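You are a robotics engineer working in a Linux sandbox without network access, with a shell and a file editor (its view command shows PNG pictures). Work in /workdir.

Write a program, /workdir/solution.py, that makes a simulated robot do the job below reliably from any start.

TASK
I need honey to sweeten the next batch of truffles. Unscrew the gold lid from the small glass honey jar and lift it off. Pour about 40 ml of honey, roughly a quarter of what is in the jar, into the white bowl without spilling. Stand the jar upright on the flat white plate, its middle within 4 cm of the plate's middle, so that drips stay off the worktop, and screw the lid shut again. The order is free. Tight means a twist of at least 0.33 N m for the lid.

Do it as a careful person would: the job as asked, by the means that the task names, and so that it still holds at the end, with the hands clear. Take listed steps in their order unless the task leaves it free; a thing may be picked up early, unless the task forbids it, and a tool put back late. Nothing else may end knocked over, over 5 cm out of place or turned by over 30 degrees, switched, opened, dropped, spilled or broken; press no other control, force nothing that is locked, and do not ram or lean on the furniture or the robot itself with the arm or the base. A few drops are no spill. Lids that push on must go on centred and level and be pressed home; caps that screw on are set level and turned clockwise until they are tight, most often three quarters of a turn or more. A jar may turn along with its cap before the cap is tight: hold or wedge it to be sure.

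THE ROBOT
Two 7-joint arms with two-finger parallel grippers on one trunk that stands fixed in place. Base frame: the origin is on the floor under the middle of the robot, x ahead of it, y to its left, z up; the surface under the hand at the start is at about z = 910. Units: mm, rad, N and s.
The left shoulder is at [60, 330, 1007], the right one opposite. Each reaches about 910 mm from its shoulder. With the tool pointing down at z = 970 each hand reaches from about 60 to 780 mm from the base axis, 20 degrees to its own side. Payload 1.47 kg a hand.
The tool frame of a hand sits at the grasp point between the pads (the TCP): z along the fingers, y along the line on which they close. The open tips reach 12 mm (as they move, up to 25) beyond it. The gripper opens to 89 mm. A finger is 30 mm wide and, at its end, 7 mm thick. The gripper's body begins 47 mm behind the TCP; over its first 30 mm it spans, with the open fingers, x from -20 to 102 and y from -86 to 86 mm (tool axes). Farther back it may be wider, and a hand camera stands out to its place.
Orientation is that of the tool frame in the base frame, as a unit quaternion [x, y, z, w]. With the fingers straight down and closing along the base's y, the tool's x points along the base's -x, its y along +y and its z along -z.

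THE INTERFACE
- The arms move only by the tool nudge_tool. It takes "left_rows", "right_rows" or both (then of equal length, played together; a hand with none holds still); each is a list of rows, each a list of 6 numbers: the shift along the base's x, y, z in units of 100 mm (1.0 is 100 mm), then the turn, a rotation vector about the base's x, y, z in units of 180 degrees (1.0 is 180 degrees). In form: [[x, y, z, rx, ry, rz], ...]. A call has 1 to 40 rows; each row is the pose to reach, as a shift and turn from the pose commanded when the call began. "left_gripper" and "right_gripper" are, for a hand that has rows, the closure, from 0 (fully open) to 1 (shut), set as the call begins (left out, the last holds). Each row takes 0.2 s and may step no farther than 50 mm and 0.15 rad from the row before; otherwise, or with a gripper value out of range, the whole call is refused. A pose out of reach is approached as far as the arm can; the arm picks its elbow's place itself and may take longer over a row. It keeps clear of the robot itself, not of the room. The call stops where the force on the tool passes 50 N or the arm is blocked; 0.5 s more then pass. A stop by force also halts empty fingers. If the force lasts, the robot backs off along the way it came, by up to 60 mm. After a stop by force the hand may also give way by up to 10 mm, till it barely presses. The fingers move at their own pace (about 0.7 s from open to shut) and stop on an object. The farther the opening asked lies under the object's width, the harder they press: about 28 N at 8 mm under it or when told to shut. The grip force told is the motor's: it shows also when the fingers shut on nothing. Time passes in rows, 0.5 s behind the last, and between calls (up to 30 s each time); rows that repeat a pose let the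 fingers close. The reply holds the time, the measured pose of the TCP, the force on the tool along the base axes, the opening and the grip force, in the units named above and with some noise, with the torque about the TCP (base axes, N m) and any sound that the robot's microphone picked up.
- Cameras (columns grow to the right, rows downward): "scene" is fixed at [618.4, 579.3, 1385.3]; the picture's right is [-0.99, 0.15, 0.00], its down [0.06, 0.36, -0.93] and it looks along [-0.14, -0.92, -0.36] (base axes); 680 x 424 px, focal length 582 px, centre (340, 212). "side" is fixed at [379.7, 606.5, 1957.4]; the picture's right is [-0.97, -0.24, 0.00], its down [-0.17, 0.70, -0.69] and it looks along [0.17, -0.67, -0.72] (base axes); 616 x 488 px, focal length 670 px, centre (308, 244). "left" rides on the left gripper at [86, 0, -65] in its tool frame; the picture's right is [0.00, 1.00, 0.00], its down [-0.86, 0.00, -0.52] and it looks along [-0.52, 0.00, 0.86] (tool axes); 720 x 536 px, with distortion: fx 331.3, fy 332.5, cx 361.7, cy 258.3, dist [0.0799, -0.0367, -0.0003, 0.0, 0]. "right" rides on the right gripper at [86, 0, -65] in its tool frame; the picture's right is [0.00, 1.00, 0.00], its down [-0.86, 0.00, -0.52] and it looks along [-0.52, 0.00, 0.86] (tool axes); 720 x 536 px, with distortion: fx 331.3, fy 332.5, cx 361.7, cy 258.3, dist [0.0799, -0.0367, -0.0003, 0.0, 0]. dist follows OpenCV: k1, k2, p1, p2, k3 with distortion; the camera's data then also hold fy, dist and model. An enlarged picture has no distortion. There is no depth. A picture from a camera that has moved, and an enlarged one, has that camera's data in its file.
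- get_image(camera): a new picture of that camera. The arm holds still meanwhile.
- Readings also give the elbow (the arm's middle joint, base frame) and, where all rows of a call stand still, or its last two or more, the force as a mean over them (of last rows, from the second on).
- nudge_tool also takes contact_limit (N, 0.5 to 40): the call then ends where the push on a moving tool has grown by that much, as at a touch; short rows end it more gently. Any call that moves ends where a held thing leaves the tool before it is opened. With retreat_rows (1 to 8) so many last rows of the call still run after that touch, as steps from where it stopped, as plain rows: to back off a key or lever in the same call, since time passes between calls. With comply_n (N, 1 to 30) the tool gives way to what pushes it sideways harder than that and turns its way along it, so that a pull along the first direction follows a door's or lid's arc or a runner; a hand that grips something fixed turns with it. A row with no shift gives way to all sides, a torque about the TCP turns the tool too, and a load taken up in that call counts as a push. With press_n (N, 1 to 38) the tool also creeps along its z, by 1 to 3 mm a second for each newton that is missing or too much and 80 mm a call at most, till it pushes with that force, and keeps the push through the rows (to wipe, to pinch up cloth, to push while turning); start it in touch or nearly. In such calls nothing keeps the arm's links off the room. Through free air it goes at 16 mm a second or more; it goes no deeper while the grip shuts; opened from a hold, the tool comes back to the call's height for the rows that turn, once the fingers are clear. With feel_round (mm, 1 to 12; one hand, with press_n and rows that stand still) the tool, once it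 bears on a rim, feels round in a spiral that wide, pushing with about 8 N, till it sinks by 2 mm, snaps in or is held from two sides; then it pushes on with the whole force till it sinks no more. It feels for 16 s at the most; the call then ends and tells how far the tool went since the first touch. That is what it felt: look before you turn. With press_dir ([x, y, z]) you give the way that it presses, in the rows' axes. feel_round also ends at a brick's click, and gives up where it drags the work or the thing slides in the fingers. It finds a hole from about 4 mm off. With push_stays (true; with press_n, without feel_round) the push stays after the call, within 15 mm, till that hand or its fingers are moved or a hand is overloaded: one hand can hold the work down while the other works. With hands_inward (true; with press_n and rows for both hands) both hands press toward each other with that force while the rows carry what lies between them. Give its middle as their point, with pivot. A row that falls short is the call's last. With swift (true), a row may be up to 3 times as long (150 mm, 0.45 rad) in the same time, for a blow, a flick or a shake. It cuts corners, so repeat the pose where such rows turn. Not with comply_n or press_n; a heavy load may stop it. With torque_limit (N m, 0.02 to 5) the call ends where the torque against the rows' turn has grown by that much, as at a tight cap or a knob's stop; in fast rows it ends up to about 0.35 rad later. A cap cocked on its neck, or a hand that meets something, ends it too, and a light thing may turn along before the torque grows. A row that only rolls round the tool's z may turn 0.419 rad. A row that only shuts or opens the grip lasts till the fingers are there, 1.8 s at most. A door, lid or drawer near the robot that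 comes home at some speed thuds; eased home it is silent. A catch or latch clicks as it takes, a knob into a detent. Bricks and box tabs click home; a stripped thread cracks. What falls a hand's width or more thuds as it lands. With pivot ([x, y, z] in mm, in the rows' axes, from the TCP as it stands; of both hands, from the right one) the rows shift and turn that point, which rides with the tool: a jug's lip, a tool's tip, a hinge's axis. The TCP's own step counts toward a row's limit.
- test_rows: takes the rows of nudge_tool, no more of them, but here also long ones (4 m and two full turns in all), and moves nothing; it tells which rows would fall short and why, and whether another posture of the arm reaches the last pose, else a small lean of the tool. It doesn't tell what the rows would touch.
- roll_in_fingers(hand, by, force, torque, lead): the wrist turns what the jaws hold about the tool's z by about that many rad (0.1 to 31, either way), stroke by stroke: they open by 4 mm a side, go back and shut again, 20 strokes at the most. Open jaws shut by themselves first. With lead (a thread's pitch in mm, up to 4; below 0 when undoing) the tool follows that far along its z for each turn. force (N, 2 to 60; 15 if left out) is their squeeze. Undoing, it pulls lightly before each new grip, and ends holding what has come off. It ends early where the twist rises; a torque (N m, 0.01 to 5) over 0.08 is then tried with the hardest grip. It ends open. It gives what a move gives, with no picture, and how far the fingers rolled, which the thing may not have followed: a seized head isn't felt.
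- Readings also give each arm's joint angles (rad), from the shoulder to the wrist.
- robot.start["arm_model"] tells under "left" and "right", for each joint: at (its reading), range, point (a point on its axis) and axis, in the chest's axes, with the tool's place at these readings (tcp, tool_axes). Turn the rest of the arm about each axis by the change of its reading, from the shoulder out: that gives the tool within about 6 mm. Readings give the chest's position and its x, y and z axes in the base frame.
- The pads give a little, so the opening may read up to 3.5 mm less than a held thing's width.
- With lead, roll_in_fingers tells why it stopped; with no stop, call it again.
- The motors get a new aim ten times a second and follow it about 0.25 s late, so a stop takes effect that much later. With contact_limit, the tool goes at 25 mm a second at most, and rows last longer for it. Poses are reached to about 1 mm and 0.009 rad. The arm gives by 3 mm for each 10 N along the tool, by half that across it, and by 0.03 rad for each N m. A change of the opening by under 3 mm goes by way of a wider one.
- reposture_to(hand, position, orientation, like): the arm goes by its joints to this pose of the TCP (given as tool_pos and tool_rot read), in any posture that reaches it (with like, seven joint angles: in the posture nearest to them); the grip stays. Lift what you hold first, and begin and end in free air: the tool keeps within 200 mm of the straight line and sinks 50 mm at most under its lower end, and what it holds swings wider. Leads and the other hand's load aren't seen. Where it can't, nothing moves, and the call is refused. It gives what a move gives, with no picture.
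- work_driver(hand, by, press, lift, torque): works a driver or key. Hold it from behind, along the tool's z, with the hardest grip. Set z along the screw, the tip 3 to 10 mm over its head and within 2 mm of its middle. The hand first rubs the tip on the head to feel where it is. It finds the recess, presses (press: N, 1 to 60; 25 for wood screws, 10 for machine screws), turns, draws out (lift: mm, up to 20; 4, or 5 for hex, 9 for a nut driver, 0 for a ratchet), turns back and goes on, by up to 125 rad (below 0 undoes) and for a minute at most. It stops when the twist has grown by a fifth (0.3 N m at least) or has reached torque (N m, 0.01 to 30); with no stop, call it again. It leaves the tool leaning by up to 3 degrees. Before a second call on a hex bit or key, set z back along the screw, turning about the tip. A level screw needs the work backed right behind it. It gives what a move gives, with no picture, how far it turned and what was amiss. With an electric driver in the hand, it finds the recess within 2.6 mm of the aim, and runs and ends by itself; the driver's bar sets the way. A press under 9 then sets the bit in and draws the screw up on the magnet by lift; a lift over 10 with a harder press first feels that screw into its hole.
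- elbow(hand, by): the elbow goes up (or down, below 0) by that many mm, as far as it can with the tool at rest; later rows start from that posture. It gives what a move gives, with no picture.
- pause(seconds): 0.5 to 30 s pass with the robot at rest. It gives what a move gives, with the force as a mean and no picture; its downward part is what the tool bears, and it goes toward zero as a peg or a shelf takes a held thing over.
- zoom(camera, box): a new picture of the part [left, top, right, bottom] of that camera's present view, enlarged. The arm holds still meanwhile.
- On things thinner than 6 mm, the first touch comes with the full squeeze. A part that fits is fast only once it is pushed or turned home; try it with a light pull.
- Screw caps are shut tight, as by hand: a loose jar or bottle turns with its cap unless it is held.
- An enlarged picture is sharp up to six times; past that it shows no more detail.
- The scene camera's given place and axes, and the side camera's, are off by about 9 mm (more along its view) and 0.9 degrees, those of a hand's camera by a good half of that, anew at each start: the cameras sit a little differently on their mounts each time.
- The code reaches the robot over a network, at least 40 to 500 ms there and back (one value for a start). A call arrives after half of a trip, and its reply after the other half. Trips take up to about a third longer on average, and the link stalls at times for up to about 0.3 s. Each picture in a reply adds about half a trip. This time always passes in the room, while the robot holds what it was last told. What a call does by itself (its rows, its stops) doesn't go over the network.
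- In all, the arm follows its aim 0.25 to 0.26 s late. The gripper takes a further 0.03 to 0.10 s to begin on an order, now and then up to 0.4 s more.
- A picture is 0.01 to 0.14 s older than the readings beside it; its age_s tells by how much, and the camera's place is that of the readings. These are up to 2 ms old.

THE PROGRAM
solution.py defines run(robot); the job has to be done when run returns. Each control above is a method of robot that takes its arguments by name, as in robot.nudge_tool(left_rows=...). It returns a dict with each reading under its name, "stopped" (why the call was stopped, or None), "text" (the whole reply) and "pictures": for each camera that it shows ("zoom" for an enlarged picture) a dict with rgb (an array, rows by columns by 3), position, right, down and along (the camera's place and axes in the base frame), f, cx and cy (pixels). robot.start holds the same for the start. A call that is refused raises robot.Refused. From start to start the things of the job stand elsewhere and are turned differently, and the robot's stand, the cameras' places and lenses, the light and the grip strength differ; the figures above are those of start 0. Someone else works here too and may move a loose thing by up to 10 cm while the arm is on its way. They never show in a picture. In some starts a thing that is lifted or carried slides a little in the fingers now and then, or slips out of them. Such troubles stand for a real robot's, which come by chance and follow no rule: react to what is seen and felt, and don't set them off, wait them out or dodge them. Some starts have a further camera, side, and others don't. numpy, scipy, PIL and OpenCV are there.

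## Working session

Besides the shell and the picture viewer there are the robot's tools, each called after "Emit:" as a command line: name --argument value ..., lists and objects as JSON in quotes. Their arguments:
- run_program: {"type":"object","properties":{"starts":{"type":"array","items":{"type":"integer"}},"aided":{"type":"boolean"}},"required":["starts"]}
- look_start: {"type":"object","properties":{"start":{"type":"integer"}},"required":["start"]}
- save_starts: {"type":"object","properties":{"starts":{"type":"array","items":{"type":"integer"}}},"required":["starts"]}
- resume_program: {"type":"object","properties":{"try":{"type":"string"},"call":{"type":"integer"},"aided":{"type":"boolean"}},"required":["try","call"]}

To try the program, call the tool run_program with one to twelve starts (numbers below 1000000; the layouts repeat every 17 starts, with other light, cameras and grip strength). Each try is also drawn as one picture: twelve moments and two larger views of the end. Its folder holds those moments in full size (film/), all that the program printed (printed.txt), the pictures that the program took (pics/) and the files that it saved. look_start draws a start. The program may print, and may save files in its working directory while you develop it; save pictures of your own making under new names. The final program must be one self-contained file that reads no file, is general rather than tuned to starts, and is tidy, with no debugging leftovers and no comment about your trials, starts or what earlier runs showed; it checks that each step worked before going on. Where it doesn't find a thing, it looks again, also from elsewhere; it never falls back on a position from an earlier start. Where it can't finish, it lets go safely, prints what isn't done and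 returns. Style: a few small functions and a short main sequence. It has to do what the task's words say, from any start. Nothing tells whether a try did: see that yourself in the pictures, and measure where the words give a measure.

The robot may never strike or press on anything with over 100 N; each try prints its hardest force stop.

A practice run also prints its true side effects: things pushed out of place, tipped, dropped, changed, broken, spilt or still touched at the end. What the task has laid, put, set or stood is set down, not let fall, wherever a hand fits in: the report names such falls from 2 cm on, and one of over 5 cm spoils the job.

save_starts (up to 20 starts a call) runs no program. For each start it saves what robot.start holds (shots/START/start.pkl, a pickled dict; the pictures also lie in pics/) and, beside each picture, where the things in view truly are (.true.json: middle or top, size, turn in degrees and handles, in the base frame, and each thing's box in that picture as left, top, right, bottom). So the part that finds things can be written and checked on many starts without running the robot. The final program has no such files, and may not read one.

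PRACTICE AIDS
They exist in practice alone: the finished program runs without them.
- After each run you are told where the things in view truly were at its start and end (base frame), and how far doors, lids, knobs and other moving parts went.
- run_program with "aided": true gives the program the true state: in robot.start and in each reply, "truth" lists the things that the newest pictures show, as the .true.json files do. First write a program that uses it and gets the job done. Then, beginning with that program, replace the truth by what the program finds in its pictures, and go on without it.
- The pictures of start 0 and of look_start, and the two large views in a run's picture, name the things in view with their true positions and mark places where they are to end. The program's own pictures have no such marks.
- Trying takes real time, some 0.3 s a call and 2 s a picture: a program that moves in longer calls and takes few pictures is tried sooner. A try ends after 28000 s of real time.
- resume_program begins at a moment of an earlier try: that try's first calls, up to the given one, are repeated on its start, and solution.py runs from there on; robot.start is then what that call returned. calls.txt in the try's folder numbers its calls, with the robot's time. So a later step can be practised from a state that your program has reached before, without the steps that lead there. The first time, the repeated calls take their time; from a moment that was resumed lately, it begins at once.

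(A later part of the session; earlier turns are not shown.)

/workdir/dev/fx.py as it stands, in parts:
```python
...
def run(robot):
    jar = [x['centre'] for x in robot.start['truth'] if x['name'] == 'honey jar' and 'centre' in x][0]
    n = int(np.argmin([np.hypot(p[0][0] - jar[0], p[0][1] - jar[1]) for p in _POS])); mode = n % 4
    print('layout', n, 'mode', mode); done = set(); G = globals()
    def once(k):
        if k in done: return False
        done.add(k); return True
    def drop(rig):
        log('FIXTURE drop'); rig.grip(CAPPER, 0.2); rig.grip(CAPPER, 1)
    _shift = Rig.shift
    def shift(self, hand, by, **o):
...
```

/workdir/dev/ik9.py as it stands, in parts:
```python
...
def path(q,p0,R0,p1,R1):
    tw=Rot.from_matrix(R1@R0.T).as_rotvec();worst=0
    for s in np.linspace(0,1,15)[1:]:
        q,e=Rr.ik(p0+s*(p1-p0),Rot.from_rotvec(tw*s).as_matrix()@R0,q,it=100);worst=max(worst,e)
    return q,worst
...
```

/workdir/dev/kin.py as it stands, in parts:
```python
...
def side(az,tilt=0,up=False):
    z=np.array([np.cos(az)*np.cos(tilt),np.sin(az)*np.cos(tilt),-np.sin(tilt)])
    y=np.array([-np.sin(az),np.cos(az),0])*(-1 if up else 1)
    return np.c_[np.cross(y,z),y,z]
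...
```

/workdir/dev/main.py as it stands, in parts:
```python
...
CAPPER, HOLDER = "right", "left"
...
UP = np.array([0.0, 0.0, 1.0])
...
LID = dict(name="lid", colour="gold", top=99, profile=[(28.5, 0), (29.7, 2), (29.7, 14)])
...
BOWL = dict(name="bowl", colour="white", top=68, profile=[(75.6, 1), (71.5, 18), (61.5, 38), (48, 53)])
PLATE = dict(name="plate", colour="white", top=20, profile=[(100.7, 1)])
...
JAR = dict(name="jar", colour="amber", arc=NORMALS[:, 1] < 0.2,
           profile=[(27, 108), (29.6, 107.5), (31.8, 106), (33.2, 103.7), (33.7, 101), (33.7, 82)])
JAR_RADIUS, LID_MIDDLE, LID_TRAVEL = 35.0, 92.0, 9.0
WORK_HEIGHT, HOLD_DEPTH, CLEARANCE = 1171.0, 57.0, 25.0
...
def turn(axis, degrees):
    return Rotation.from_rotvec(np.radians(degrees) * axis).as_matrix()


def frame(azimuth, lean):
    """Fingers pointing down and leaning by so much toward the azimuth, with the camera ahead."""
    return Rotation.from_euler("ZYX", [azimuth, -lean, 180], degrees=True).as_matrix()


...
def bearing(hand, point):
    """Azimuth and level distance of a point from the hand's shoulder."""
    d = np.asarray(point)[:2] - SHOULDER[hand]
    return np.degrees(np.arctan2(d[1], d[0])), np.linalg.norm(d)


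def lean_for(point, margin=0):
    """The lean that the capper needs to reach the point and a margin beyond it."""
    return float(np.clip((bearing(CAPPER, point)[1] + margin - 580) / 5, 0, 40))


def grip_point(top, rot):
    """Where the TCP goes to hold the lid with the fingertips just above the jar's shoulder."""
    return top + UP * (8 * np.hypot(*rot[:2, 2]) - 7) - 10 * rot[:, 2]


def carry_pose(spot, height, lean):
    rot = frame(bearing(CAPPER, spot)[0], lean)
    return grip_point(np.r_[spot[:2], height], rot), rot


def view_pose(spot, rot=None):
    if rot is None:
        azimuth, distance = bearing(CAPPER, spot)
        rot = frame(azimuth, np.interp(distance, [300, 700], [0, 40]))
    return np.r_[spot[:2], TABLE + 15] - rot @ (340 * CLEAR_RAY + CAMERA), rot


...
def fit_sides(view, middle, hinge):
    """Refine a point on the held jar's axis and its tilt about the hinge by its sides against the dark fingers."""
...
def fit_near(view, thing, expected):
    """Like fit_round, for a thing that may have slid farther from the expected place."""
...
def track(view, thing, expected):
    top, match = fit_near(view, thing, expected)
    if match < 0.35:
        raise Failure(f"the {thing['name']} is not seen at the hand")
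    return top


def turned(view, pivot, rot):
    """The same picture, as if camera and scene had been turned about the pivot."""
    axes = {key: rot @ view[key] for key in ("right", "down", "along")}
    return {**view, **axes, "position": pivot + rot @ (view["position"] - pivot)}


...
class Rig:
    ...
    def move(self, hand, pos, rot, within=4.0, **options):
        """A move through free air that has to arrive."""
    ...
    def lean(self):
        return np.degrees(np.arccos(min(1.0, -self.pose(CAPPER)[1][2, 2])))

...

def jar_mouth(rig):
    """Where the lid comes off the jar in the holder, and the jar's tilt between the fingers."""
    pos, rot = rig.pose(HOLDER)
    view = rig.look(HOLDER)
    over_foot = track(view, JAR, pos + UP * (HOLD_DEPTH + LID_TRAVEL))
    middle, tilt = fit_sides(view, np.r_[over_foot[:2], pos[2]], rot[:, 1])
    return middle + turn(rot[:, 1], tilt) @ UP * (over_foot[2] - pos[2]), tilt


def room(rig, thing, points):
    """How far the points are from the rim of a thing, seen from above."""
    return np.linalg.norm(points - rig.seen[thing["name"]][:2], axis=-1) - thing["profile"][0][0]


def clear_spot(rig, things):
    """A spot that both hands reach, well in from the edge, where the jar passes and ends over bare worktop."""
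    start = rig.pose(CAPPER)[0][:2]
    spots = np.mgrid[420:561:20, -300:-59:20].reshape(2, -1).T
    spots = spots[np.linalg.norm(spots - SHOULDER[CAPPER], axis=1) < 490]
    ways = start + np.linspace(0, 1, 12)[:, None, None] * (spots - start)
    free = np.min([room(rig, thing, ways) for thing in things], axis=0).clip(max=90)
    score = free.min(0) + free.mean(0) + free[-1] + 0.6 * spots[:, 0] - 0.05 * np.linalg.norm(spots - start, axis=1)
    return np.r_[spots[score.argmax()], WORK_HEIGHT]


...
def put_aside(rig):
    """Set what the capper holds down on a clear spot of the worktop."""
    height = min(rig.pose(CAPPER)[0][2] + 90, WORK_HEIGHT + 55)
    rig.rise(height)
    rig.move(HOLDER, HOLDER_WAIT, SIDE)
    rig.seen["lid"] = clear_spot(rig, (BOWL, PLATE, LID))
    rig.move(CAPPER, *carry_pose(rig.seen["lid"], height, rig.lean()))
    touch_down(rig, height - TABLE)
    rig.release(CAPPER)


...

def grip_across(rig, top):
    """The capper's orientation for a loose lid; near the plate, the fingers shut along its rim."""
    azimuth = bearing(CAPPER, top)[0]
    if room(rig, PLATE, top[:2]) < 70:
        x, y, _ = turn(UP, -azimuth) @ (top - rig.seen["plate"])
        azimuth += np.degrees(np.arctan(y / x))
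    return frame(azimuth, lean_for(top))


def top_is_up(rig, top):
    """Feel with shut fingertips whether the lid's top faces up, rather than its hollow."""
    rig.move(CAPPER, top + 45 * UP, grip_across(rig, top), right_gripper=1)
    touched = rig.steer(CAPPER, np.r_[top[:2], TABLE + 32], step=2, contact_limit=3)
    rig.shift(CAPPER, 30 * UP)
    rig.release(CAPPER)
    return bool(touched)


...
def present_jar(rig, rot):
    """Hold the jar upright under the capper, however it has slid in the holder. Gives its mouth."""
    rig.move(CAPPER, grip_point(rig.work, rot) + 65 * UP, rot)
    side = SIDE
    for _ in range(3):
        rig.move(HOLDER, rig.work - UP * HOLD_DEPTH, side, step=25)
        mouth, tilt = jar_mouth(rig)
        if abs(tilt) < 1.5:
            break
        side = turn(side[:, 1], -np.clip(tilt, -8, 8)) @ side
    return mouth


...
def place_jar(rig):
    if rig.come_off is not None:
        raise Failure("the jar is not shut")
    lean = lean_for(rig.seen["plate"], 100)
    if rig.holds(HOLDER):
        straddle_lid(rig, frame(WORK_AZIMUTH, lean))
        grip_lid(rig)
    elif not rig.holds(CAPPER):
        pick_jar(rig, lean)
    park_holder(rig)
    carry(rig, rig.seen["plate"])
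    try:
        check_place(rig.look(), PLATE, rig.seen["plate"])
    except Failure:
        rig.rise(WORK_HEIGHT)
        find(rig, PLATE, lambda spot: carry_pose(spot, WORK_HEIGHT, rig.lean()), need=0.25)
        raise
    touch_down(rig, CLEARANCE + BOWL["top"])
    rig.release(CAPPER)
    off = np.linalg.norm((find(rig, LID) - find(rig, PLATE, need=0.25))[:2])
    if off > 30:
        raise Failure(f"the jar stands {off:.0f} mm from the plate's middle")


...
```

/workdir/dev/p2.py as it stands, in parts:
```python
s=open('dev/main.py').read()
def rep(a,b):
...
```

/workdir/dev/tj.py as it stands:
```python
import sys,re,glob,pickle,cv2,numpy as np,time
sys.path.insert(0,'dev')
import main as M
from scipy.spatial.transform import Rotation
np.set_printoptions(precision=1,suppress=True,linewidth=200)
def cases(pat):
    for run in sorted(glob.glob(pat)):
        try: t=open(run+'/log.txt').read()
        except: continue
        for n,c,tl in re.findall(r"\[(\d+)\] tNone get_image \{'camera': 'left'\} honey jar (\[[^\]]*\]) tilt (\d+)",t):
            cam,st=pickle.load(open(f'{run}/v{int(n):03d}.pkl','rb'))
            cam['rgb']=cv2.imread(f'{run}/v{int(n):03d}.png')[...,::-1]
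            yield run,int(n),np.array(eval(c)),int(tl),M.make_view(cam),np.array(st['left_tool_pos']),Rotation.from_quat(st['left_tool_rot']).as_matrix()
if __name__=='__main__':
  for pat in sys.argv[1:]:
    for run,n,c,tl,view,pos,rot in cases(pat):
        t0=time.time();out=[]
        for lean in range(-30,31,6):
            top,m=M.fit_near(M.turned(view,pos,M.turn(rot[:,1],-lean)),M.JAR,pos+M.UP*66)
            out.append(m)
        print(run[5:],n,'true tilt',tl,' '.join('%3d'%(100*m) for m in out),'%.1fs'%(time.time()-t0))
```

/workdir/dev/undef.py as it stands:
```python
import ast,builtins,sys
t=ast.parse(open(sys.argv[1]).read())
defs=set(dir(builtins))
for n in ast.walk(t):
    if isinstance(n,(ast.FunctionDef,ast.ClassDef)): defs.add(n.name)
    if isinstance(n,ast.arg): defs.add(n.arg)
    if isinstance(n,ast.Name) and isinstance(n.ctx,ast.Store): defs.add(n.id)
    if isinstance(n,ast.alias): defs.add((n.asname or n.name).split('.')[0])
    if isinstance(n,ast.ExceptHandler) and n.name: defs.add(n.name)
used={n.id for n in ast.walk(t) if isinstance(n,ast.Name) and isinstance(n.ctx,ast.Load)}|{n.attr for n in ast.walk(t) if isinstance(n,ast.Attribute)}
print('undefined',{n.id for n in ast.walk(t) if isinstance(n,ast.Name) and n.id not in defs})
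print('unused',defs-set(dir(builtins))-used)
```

```bash
cd /workdir && python - <<'EOF'
s=open('dev/main.py').read()
old=s[s.index('def jar_mouth(rig):'):s.index('def room(rig')]
new='''def jar_mouth(rig):
    """Where the lid comes off the jar in the holder, and how far the jar has swung from upright."""
    pos, rot = rig.pose(HOLDER)
    hinge, view, expected = rot[:, 1], rig.look(HOLDER), pos + UP * (HOLD_DEPTH + LID_TRAVEL)
    righted = {swing: turned(view, pos, turn(hinge, -swing)) for swing in range(-30, 31, 3)}
    swing = max(righted, key=lambda swing: fit_near(righted[swing], JAR, expected)[1] - abs(swing) / 300)
    over_foot = track(righted[swing], JAR, expected)
    middle, tilt = fit_sides(righted[swing], np.r_[over_foot[:2], pos[2]], hinge)
    mouth = middle + turn(hinge, tilt) @ UP * (over_foot[2] - pos[2])
    return pos + turn(hinge, swing) @ (mouth - pos), swing + tilt


'''
s=s.replace(old,new)
open('dev/main.py','w').write(s)
EOF
cat > dev/tj2.py <<'EOF'
import sys,numpy as np
sys.path.insert(0,'dev')
import main as M, main_v7 as O
from tj import cases
from multiprocessing import Pool
import glob
class R:
    def __init__(s,view,pos,rot): s.v,s.p,s.r=view,pos,rot
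    def pose(s,h): return s.p,s.r
    def look(s,h): return s.v
def job(pat):
    out=[];ref={}
    for run,n,c,tl,view,pos,rot in cases(pat):
        if tl>40 or abs(rot[2,1])>.1 or rot[2,0]>-.8: continue
        line=f'{run[5:]} {n} true {tl:2d}'
        for mod in (O,M):
            try:
                m,t=mod.jar_mouth(R(view,pos,rot))
                true=c+M.turn(rot[:,1],np.sign(t)*tl)@M.UP*59
                e=(m-true)@rot
                ref.setdefault(mod,e)
                line+=f' | tilt {t:5.1f} err {np.round(e-ref[mod],1)}'.ljust(42)
            except mod.Failure: line+=' | FAIL'.ljust(42)
        out.append(line)
    return out
if __name__=='__main__':
    runs=[r for p in sys.argv[1:] for r in sorted(glob.glob(p))]
    with Pool(4) as p:
        for o in p.map(job,runs):
            for l in o: print(l)
EOF
nproc; python dev/tj2.py 'runs/040_*' 'runs/029_*' 'runs/026_*' > /tmp/tj2.txt; wc -l /tmp/tj2.txt; awk '$4>2' /tmp/tj2.txt
```

```text
2
188 /tmp/tj2.txt
040_start119 59 true  4 | tilt  -3.1 err [-0.9  0.3 -0.6]         | tilt  -3.3 err [-0.5  0.3 -0.9]        
040_start119 60 true  4 | tilt  -3.2 err [-0.8 -0.5 -1.1]         | tilt  -3.4 err [-0.5 -0.6 -1.3]        
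040_start119 114 true  4 | tilt  -3.3 err [-1.1 -0.2  0. ]         | tilt  -3.2 err [-0.5 -0.2  0.2]        
040_start119 129 true  4 | tilt  -2.9 err [-0.6 -0.8 -0.3]         | tilt  -2.7 err [-0.3 -0.8 -0. ]        
040_start119 177 true  4 | tilt  -3.3 err [-1.  -0.4 -0.7]         | tilt  -3.2 err [-0.7 -0.5 -0.6]        
040_start120 103 true 18 | FAIL                                    | tilt -17.3 err [-0.6  0.6 -0.3]        
040_start120 108 true 19 | FAIL                                    | tilt -17.8 err [-0.8  0.1  0.6]        
040_start120 113 true 18 | tilt -16.9 err [0.3 0.5 0.4]            | tilt -17.2 err [-1.2  0.5 -0. ]        
040_start120 118 true 19 | FAIL                                    | tilt -17.9 err [-0.9  0.8  0. ]        
040_start120 123 true 18 | tilt -16.9 err [0.6 0.4 1. ]            | tilt -17.4 err [-0.7  0.4  0.3]        
040_start120 127 true 19 | FAIL                                    | tilt -17.9 err [-1.4  0.6  0.2]        
040_start120 131 true 18 | FAIL                                    | tilt -17.2 err [-0.6  0.8 -0.2]        
040_start120 135 true 19 | FAIL                                    | tilt -17.5 err [-1.   0.3  0.4]        
040_start120 139 true 18 | FAIL                                    | tilt -17.4 err [-0.5  0.3 -0.1]        
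040_start120 143 true 19 | FAIL                                    | tilt -17.9 err [-1.2  0.4  0.6]        
040_start126 139 true 26 | FAIL                                    | tilt -23.8 err [-2.2  0.4  0.7]        
040_start126 144 true 26 | FAIL                                    | tilt -23.9 err [-2.3  0.4 -0.4]        
040_start126 149 true 26 | FAIL                                    | tilt -24.1 err [-2.4  0.5  0.4]        
040_start126 153 true 26 | FAIL                                    | tilt -23.7 err [-2.4  0.3  0.6]        
040_start126 157 true 26 | FAIL                                    | tilt -24.0 err [-2.6  0.1 -0. ]        
040_start126 161 true 26 | FAIL                                    | tilt -23.1 err [-4.1  0.8  1. ]        
040_start126 165 true 26 | FAIL                                    | tilt -23.4 err [-3.2 -0.1  0.7]        
040_start126 169 true 26 | FAIL                                    | tilt -24.1 err [-2.8  0.3 -0.3]        
029_start69 78 true 10 | tilt  -8.5 err [-0.3  0.   0.1]         | tilt  -8.6 err [0.4 0.  0.1]           
029_start73 121 true  5 | tilt  -4.0 err [-0.   0.1  1.6]         | tilt  -4.0 err [0.2 0.1 1.6]           
029_start76 77 true  3 | tilt  -3.3 err [ 0.4 -0.  -0. ]         | tilt  -3.4 err [ 0.4 -0.   0. ]        
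026_start47 75 true  4 | tilt  -3.3 err [0.6 1.1 1.3]            | tilt  -3.4 err [0.9 1.1 1.2]           
```

```bash
cd /workdir && python - <<'EOF'
import re,numpy as np
rows=[]
for l in open('/tmp/tj2.txt'):
    p=l.split('|')
    if int(p[0].split()[-1])>2: continue
    v=[[float(x) for x in re.findall(r'-?\d+\.\d*',q)] for q in p[1:]]
    if len(v[0])<4 or len(v[1])<4: print(l.strip()); continue
    rows.append(v)
    if abs(v[0][0]-v[1][0])>0.8 or max(abs(np.array(v[1][1:])))>2.2: print(l.strip())
rows=np.array(rows); print(len(rows), np.sqrt((rows**2).mean(0)))
EOF
```

```text
040_start130 98 true  0 | tilt   3.0 err [-0.4  0.2  6.5]         | tilt  -0.6 err [-0.5 -0.1  0.6]
029_start72 78 true  1 | tilt   0.8 err [-0.4 -0.2 -3.3]         | tilt   0.8 err [-0.4 -0.2 -3.3]
029_start72 87 true  1 | tilt   1.0 err [ 0.2 -0.4 -3.4]         | tilt   1.2 err [ 0.7 -0.4 -3.1]
029_start72 90 true  1 | tilt   1.4 err [-0.  -0.4 -2.7]         | tilt   1.5 err [ 0.1 -0.4 -2.6]
026_start41 85 true  1 | tilt   0.0 err [0.3 0.1 1. ]            | tilt  -3.0 err [-0.2 -0.5 -0.7]
026_start41 88 true  0 | tilt   0.0 err [ 0.3 -0.3  2.3]         | tilt  -3.0 err [ 0.3 -0.4 -2.2]
161 [[0.77923358 0.44084898 0.36628062 0.95585804]
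 [0.8183076  0.45683219 0.36873125 0.79305996]]
```

```bash
cd /workdir && python - <<'EOF'
s=open('dev/main.py').read()
def rep(a,b):
    global s
    assert s.count(a)==1,a
    s=s.replace(a,b)
rep("side = turn(side[:, 1], -np.clip(tilt, -8, 8)) @ side","side = turn(side[:, 1], -tilt) @ side")
rep('''def view_pose(spot, rot=None):''','''def peek_pose(spot, lean):
    """A pose short of the spot, from which the capper's camera sees it past the hanging jar."""
    return carry_pose(spot[:2] - 140 * turn(UP, bearing(CAPPER, spot)[0])[:2, 0], WORK_HEIGHT, lean)


def view_pose(spot, rot=None):''')
rep("lambda spot: carry_pose(spot, WORK_HEIGHT, rig.lean()), need=0.25)","lambda spot: peek_pose(spot, rig.lean()), need=0.25)")
old=s[s.index('def grip_across(rig, top):'):s.index('def top_is_up')]
rep(old,'')
rep('''def clear_spot(rig, things):''','''def clear_frame(rig, spot, lean):
    """The capper's orientation for work low down; beside a dish, the fingers shut along its rim."""
    azimuth = bearing(CAPPER, spot)[0]
    dish = min((BOWL, PLATE), key=lambda thing: room(rig, thing, spot[:2]))
    if room(rig, dish, spot[:2]) < 80:
        x, y, _ = turn(UP, -azimuth) @ (spot - rig.seen[dish["name"]])
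        azimuth += np.degrees(np.arctan(y / x))
    return frame(azimuth, lean)


def clear_spot(rig, things):''')
s=s.replace("grip_across(rig, top)","clear_frame(rig, top, lean_for(top))")
rep('''    rig.seen["lid"] = clear_spot(rig, (BOWL, PLATE, LID))
    rig.move(CAPPER, *carry_pose(rig.seen["lid"], height, rig.lean()))
''','''    spot = rig.seen["lid"] = clear_spot(rig, (BOWL, PLATE, LID))
    rot = clear_frame(rig, spot, rig.lean())
    rig.move(CAPPER, grip_point(np.r_[spot[:2], height], rot), rot)
''')
open('dev/main.py','w').write(s)
EOF
python dev/undef.py dev/main.py; grep -n "clear_frame" dev/main.py; cat dev/r5.py; cat dev/rebuild.py
```

```text
undefined set()
unused {'_', 'run', '__init__'}
441:def clear_frame(rig, spot, lean):
546:    rot = clear_frame(rig, spot, rig.lean())
622:    rig.move(CAPPER, top + 45 * UP, clear_frame(rig, top, lean_for(top)), right_gripper=1)
645:    pinch_lid(rig, top, clear_frame(rig, top, lean_for(top)))
650:            pinch_lid(rig, top, clear_frame(rig, top, lean_for(top)))

def _resume(robot, S):
    rig = Rig.__new__(Rig); rig.robot = _Proxy(robot); rig.robot._last = robot.start; rig.state = robot.start
    rig.camera_shift = {CAPPER: np.array(S['cs']), HOLDER: np.array(S['hs'])}
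    rig.come_off = Rotation.from_quat(S['come']).as_matrix(); rig.work = np.array(S['work'])
    rig.seen = dict(lid=np.array(S['work']), bowl=np.array(S['bowl']), plate=np.array(S['plate']))
    rig.full, rig.pour_tilt = None, POUR_TILT
    return rig
STATE = {'cs': [5.55, 5.52, -8.25], 'hs': [-1.35, -4.14, 7.17], 'come': [0.1273, 0.9918, 0.0064, 0.0038], 'work': [(540.0), (-240.0), 1171.0], 'bowl': [738.3, 47.4, 979.3], 'plate': [565.7, -426.6, 930.8]}
ATTEMPTS = 3
def run(robot):
    rig = _resume(robot, STATE)
    if attempt(rig, close_jar, "screw the lid shut"):
        attempt(rig, place_jar, "stand the jar on the plate")
        attempt(rig, let_go, "let go")
_g = Rig.grip
def _g2(self, hand, c):
    _g(self, hand, c)
    if self.pose(CAPPER)[0][2] < 1000: self.robot.get_image(camera=CAPPER)
Rig.grip = _g2
"""Rebuild the Rig's knowledge from a run's pictures."""
import sys, json, glob; sys.path.insert(0,'dev')
import main as M, numpy as np, cv2
def load(f):
    p=json.load(open(f[:-4]+'.json')); p['rgb']=cv2.imread(f)[...,::-1].copy(); return p
def tool(p):
    y=np.array(p['right']); d=np.array(p['down']); a=np.array(p['along'])
    s,c=0.5176,0.8556
    x=-c*d-s*a; z=-s*d+c*a
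    R=np.c_[x,y,z]; return np.array(p['position'])-R@M.CAMERA,R
if __name__=='__main__':
    d=sys.argv[1]
    fs=sorted(f for f in glob.glob(d+'/pics/*.png') if '000_' not in f)
    rows,seen=[],[]
    for f in fs[1:4]:
        p=load(f); spot=M.locate(M.make_view(p),M.LID)
        if spot is None: continue
        rows.append(np.c_[np.eye(3)[:,:2],-tool(p)[1]]); seen.append(spot-M.UP*(M.TABLE+99))
    cs=np.linalg.lstsq(np.vstack(rows),np.hstack(seen),rcond=None)[0][2:]
    i=[k for k,f in enumerate(fs) if 'left' in f][0]
    p=load(fs[i-1]); pos,R=tool(p); top=M.track(M.make_view(p,R@cs),M.LID,pos); come=R
    pl=load(fs[i]); hs=np.zeros(3)
    class G:
        def pose(s,h): return tool(pl)
        def look(s,h): return M.make_view(pl,tool(pl)[1]@hs)
    for _ in range(2): hs=hs+(top-M.jar_mouth(G())[0])@tool(pl)[1]
    st={}
    for th in (M.BOWL,M.PLATE):
        for f in fs[4:7]:
            p=load(f); t=M.locate(M.make_view(p,tool(p)[1]@cs),th)
            if t is not None: st.setdefault(th['name'],t.round(1).tolist())
    from scipy.spatial.transform import Rotation as Ro
    w=tool(pl)[0]
    print('STATE =',dict(cs=cs.round(2).tolist(),hs=hs.round(2).tolist(),come=Ro.from_matrix(come).as_quat().round(4).tolist(),work=[round(w[0],-1),round(w[1],-1),1171.],**st))
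```

```bash
cd /workdir && python - <<'EOF'
s=open('dev/main.py').read()
def rep(a,b):
    global s
    assert s.count(a)==1,a
    s=s.replace(a,b)
rep('''        x, y, _ = turn(UP, -azimuth) @ (spot - rig.seen[dish["name"]])
        azimuth += np.degrees(np.arctan(y / x))
''','''        x, y, _ = turn(UP, -azimuth) @ (spot - rig.seen[dish["name"]])
        azimuth += (np.degrees(np.arctan2(y, x)) + 90) % 180 - 90
''')
open('dev/main.py','w').write(s)
f=open('dev/fx.py').read().replace("mode = n % 4","mode = 9")
open('dev/fx0.py','w').write(f)
EOF
cat dev/main.py dev/dbg.py dev/fx0.py > solution.py
```

```text
(no output)
```

Emit:
run_program --starts '[120,129,121,126]' --aided true

```text
start 120: the program ran to its end; ended at 372 s after 150 calls; force stops 0; side effects: none; picture: runs/041_start120/film.png
truly, at the start (base frame, mm): honey jar middle [466.0, -222.0, 958.0], turned 89.0 degrees; cereal bowl middle [694.0, -143.0, 944.0], turned -170.0 degrees; side plate top [576.0, -410.0, 916.0], turned -165.0 degrees; lid middle [466.0, -222.0, 1002.0], turned 89.0 degrees; food processor dial middle [148.0, -529.0, 981.0], turned to 0.0 degrees (shut 0.0, open 60.0); drive spindle middle [148.0, -694.0, 1077.0], turned to -0.0 degrees (shut 0.0, open 360.0); side plate middle [576.0, -410.0, 920.0], turned -165.0 degrees; food processor base middle [148.0, -666.0, 982.0], turned 180.0 degrees; spark button middle [485.0, 299.0, 920.0], slid to -0.0 (shut 0.0, open 3.0)
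truly, at the end (base frame, mm): honey jar middle [578.0, -410.0, 964.0], turned 65.0 degrees; cereal bowl middle [694.0, -143.0, 944.0], turned -170.0 degrees; side plate top [576.0, -410.0, 916.0], turned -165.0 degrees; lid middle [578.0, -410.0, 1009.0], turned 139.0 degrees; pan support middle [715.0, 302.0, 934.0], turned -90.0 degrees; side plate middle [576.0, -410.0, 920.0], turned -165.0 degrees; food processor dial middle [148.0, -529.0, 981.0], turned to 0.0 degrees (shut 0.0, open 60.0)
truly, parts that move: food processor dial turns from 0 (shut) to 60 (open) degrees: 0 at the start, 0 to 0 on the way, 0 at the end; drive spindle turns from 0 (shut) to 360 (open) degrees: -0 at the start, -0 to -0 on the way, -0 at the end; spark button slides from 0 (shut) to 3 (open) mm: -0 at the start, -0 to -0 on the way, -0 at the end; front right hob knob turns from 0 (shut) to 160 (open) degrees: 0 at the start, 0 to 0 on the way, 0 at the end; back right hob knob turns from 0 (shut) to 160 (open) degrees: 0 at the start, 0 to 0 on the way, 0 at the end; oven timer dial turns from 0 (shut) to 270 (open) degrees: 0 at the start, 0 to 0 on the way, 0 at the end
layout 1 mode 9
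[22] retry open_jar: the lid is not seen at the hand
[61] retry pour: the bowl is not where it was
Poured about 46 ml of honey
[138] retry place_jar: the plate is not where it was

start 129: the program ran to its end; ended at 374 s after 149 calls; force stops 0; side effects: none; picture: runs/041_start129/film.png
truly, at the start (base frame, mm): honey jar middle [622.0, -242.0, 958.0], turned 108.0 degrees; cereal bowl middle [480.0, -29.0, 944.0], turned -163.0 degrees; side plate top [588.0, -415.0, 916.0], turned -86.0 degrees; food processor dial middle [148.0, -529.0, 981.0], turned to 0.0 degrees (shut 0.0, open 60.0); lid middle [622.0, -242.0, 1002.0], turned 108.0 degrees; spark button middle [485.0, 299.0, 920.0], slid to -0.0 (shut 0.0, open 3.0)
truly, at the end (base frame, mm): honey jar middle [588.0, -417.0, 964.0], turned 84.0 degrees; cereal bowl middle [480.0, -29.0, 944.0], turned -163.0 degrees; side plate top [588.0, -415.0, 916.0], turned -86.0 degrees; lid middle [588.0, -417.0, 1009.0], turned 144.0 degrees; small burner cap middle [615.0, 294.0, 938.0], turned -90.0 degrees; spark button middle [485.0, 299.0, 920.0], slid to -0.0 (shut 0.0, open 3.0); front right hob knob middle [487.0, 363.0, 927.0], turned to 0.0 degrees (shut 0.0, open 160.0); pan support middle [715.0, 302.0, 934.0], turned -90.0 degrees; side plate middle [588.0, -415.0, 920.0], turned -86.0 degrees; back right hob knob middle [487.0, 419.0, 927.0], turned to 0.0 degrees (shut 0.0, open 160.0); large burner cap middle [815.0, 294.0, 938.0], turned -90.0 degrees; back left hob knob middle [487.0, 475.0, 927.0], turned to 0.0 degrees (shut 0.0, open 160.0); orange middle [780.0, 418.0, 1007.0], turned 30.0 degrees; food processor dial middle [148.0, -529.0, 981.0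], turned to 0.0 degrees (shut 0.0, open 60.0); orange middle [738.0, 477.0, 1004.0], turned -44.0 degrees; oven timer dial middle [406.0, 345.0, 781.0], turned to 0.0 degrees (shut 0.0, open 270.0)
truly, parts that move: food processor dial turns from 0 (shut) to 60 (open) degrees: 0 at the start, 0 to 0 on the way, 0 at the end; spark button slides from 0 (shut) to 3 (open) mm: -0 at the start, -0 to -0 on the way, -0 at the end; front right hob knob turns from 0 (shut) to 160 (open) degrees: 0 at the start, 0 to 0 on the way, 0 at the end; back right hob knob turns from 0 (shut) to 160 (open) degrees: 0 at the start, 0 to 0 on the way, 0 at the end; back left hob knob turns from 0 (shut) to 160 (open) degrees: 0 at the start, 0 to 0 on the way, 0 at the end; oven timer dial turns from 0 (shut) to 270 (open) degrees: 0 at the start, 0 to 0 on the way, 0 at the end; front left hob knob turns from 0 (shut) to 160 (open) degrees: 0 at the start, 0 to 0 on the way, 0 at the end
layout 10 mode 9
[21] retry open_jar: the lid is not seen at the hand
[62] retry pour: the bowl is not where it was
Poured about 42 ml of honey
[137] retry place_jar: the plate is not where it was

start 121: the program ran to its end; ended at 507 s after 245 calls; force stops 0; side effects: none; picture: runs/041_start121/film.png
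truly, at the start (base frame, mm): honey jar middle [402.0, -87.0, 958.0], turned -39.0 degrees; cereal bowl middle [399.0, 53.0, 944.0], turned 91.0 degrees; side plate top [723.0, -168.0, 916.0], turned -70.0 degrees; lid middle [402.0, -87.0, 1002.0], turned -39.0 degrees; spark button middle [435.0, 299.0, 920.0], slid to -0.0 (shut 0.0, open 3.0); small burner cap middle [565.0, 294.0, 938.0], turned -90.0 degrees; front right hob knob middle [437.0, 363.0, 927.0], turned to 0.0 degrees (shut 0.0, open 160.0)
truly, at the end (base frame, mm): honey jar middle [721.0, -167.0, 964.0], turned -33.0 degrees; cereal bowl middle [399.0, 53.0, 944.0], turned 91.0 degrees; side plate top [723.0, -168.0, 916.0], turned -70.0 degrees; small burner cap middle [565.0, 294.0, 938.0], turned -90.0 degrees; lid middle [721.0, -167.0, 1009.0], turned 12.0 degrees; pan support middle [665.0, 302.0, 934.0], turned -90.0 degrees; front right hob knob middle [437.0, 363.0, 927.0], turned to 0.0 degrees (shut 0.0, open 160.0); side plate middle [723.0, -168.0, 920.0], turned -70.0 degrees; large burner cap middle [765.0, 294.0, 938.0], turned -90.0 degrees; back right hob knob middle [437.0, 419.0, 927.0], turned to 0.0 degrees (shut 0.0, open 160.0); orange middle [730.0, 419.0, 1007.0], turned 30.0 degrees; orange middle [688.0, 477.0, 1004.0], turned -44.0 degrees; back left hob knob middle [437.0, 475.0, 927.0], turned to 0.0 degrees (shut 0.0, open 160.0); wire masher middle [875.0, -378.0, 1328.0], turned -90.0 degrees; green apple middle [741.0, 496.0, 1050.0], turned -65.0 degrees; butternut squash middle [837.0, 449.0, 1067.0], turned -26.0 degrees
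truly, parts that move: spark button slides from 0 (shut) to 3 (open) mm: -0 at the start, -0 to -0 on the way, -0 at the end; front right hob knob turns from 0 (shut) to 160 (open) degrees: 0 at the start, 0 to 0 on the way, 0 at the end; back right hob knob turns from 0 (shut) to 160 (open) degrees: 0 at the start, 0 to 0 on the way, 0 at the end; back left hob knob turns from 0 (shut) to 160 (open) degrees: 0 at the start, 0 to 0 on the way, 0 at the end; oven timer dial turns from 0 (shut) to 270 (open) degrees: 0 at the start, 0 to 0 on the way, 0 at the end; food processor dial turns from 0 (shut) to 60 (open) degrees: 0 at the start, 0 to 0 on the way, 0 at the end; drive spindle turns from 0 (shut) to 360 (open) degrees: -0 at the start, -0 to -0 on the way, -0 at the end
layout 2 mode 9
[20] retry open_jar: the lid is not seen at the hand
[59] retry pour: the bowl is not where it was
Poured about 40 ml of honey
[130] retry place_jar: the search was stopped: stopped in row 4 (right hand): the held thing left the tool; the commanded pose is now the measured one
[186] retry place_jar: the lid was not found
[233] retry place_jar: the plate is not where it was

start 126: the program ran to its end; ended at 427 s after 155 calls; force stops 0; side effects: none; picture: runs/041_start126/film.png
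truly, at the start (base frame, mm): honey jar middle [335.0, -434.0, 958.0], turned -105.0 degrees; cereal bowl middle [626.0, -335.0, 944.0], turned -116.0 degrees; side plate top [440.0, -592.0, 916.0], turned -90.0 degrees; lid middle [335.0, -434.0, 1002.0], turned -105.0 degrees; spark button middle [385.0, 199.0, 920.0], slid to -0.0 (shut 0.0, open 3.0); small burner cap middle [515.0, 194.0, 938.0], turned -90.0 degrees; front right hob knob middle [387.0, 263.0, 927.0], turned to 0.0 degrees (shut 0.0, open 160.0); food processor dial middle [48.0, -629.0, 981.0], turned to 0.0 degrees (shut 0.0, open 60.0); side plate middle [440.0, -592.0, 920.0], turned -90.0 degrees; back right hob knob middle [387.0, 319.0, 927.0], turned to 0.0 degrees (shut 0.0, open 160.0); pan support middle [615.0, 202.0, 934.0], turned -90.0 degrees
truly, at the end (base frame, mm): honey jar middle [443.0, -592.0, 964.0], turned -116.0 degrees; cereal bowl middle [626.0, -335.0, 944.0], turned -116.0 degrees; side plate top [440.0, -592.0, 916.0], turned -90.0 degrees; small burner cap middle [515.0, 194.0, 938.0], turned -90.0 degrees; pan support middle [615.0, 202.0, 934.0], turned -90.0 degrees; lid middle [443.0, -592.0, 1009.0], turned -61.0 degrees; spark button middle [385.0, 199.0, 920.0], slid to -0.0 (shut 0.0, open 3.0); orange middle [680.0, 318.0, 1007.0], turned 30.0 degrees; front right hob knob middle [387.0, 263.0, 927.0], turned to 0.0 degrees (shut 0.0, open 160.0); large burner cap middle [715.0, 194.0, 938.0], turned -90.0 degrees; orange middle [638.0, 377.0, 1004.0], turned -44.0 degrees; back right hob knob middle [387.0, 319.0, 927.0], turned to 0.0 degrees (shut 0.0, open 160.0); green apple middle [691.0, 396.0, 1050.0], turned -65.0 degrees; butternut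 squash middle [787.0, 349.0, 1067.0], turned -26.0 degrees; orange middle [747.0, 343.0, 996.0], turned 51.0 degrees; side plate middle [440.0, -592.0, 920.0], turned -90.0 degrees
truly, parts that move: spark button slides from 0 (shut) to 3 (open) mm: -0 at the start, -0 to -0 on the way, -0 at the end; front right hob knob turns from 0 (shut) to 160 (open) degrees: 0 at the start, 0 to 0 on the way, 0 at the end; food processor dial turns from 0 (shut) to 60 (open) degrees: 0 at the start, 0 to 0 on the way, 0 at the end; back right hob knob turns from 0 (shut) to 160 (open) degrees: 0 at the start, 0 to 0 on the way, 0 at the end; back left hob knob turns from 0 (shut) to 160 (open) degrees: 0 at the start, 0 to 0 on the way, 0 at the end; walnut jar lid turns from 0 (shut) to 150 (open) degrees: -0 at the start, -0 to -0 on the way, -0 at the end; raisin jar lid turns from 0 (shut) to 150 (open) degrees: -0 at the start, -0 to -0 on the way, -0 at the end
layout 7 mode 9
[20] retry open_jar: the lid is not seen at the hand
[61] retry pour: the bowl is not where it was
Poured about 37 ml of honey
[143] retry place_jar: the plate is not where it was
```

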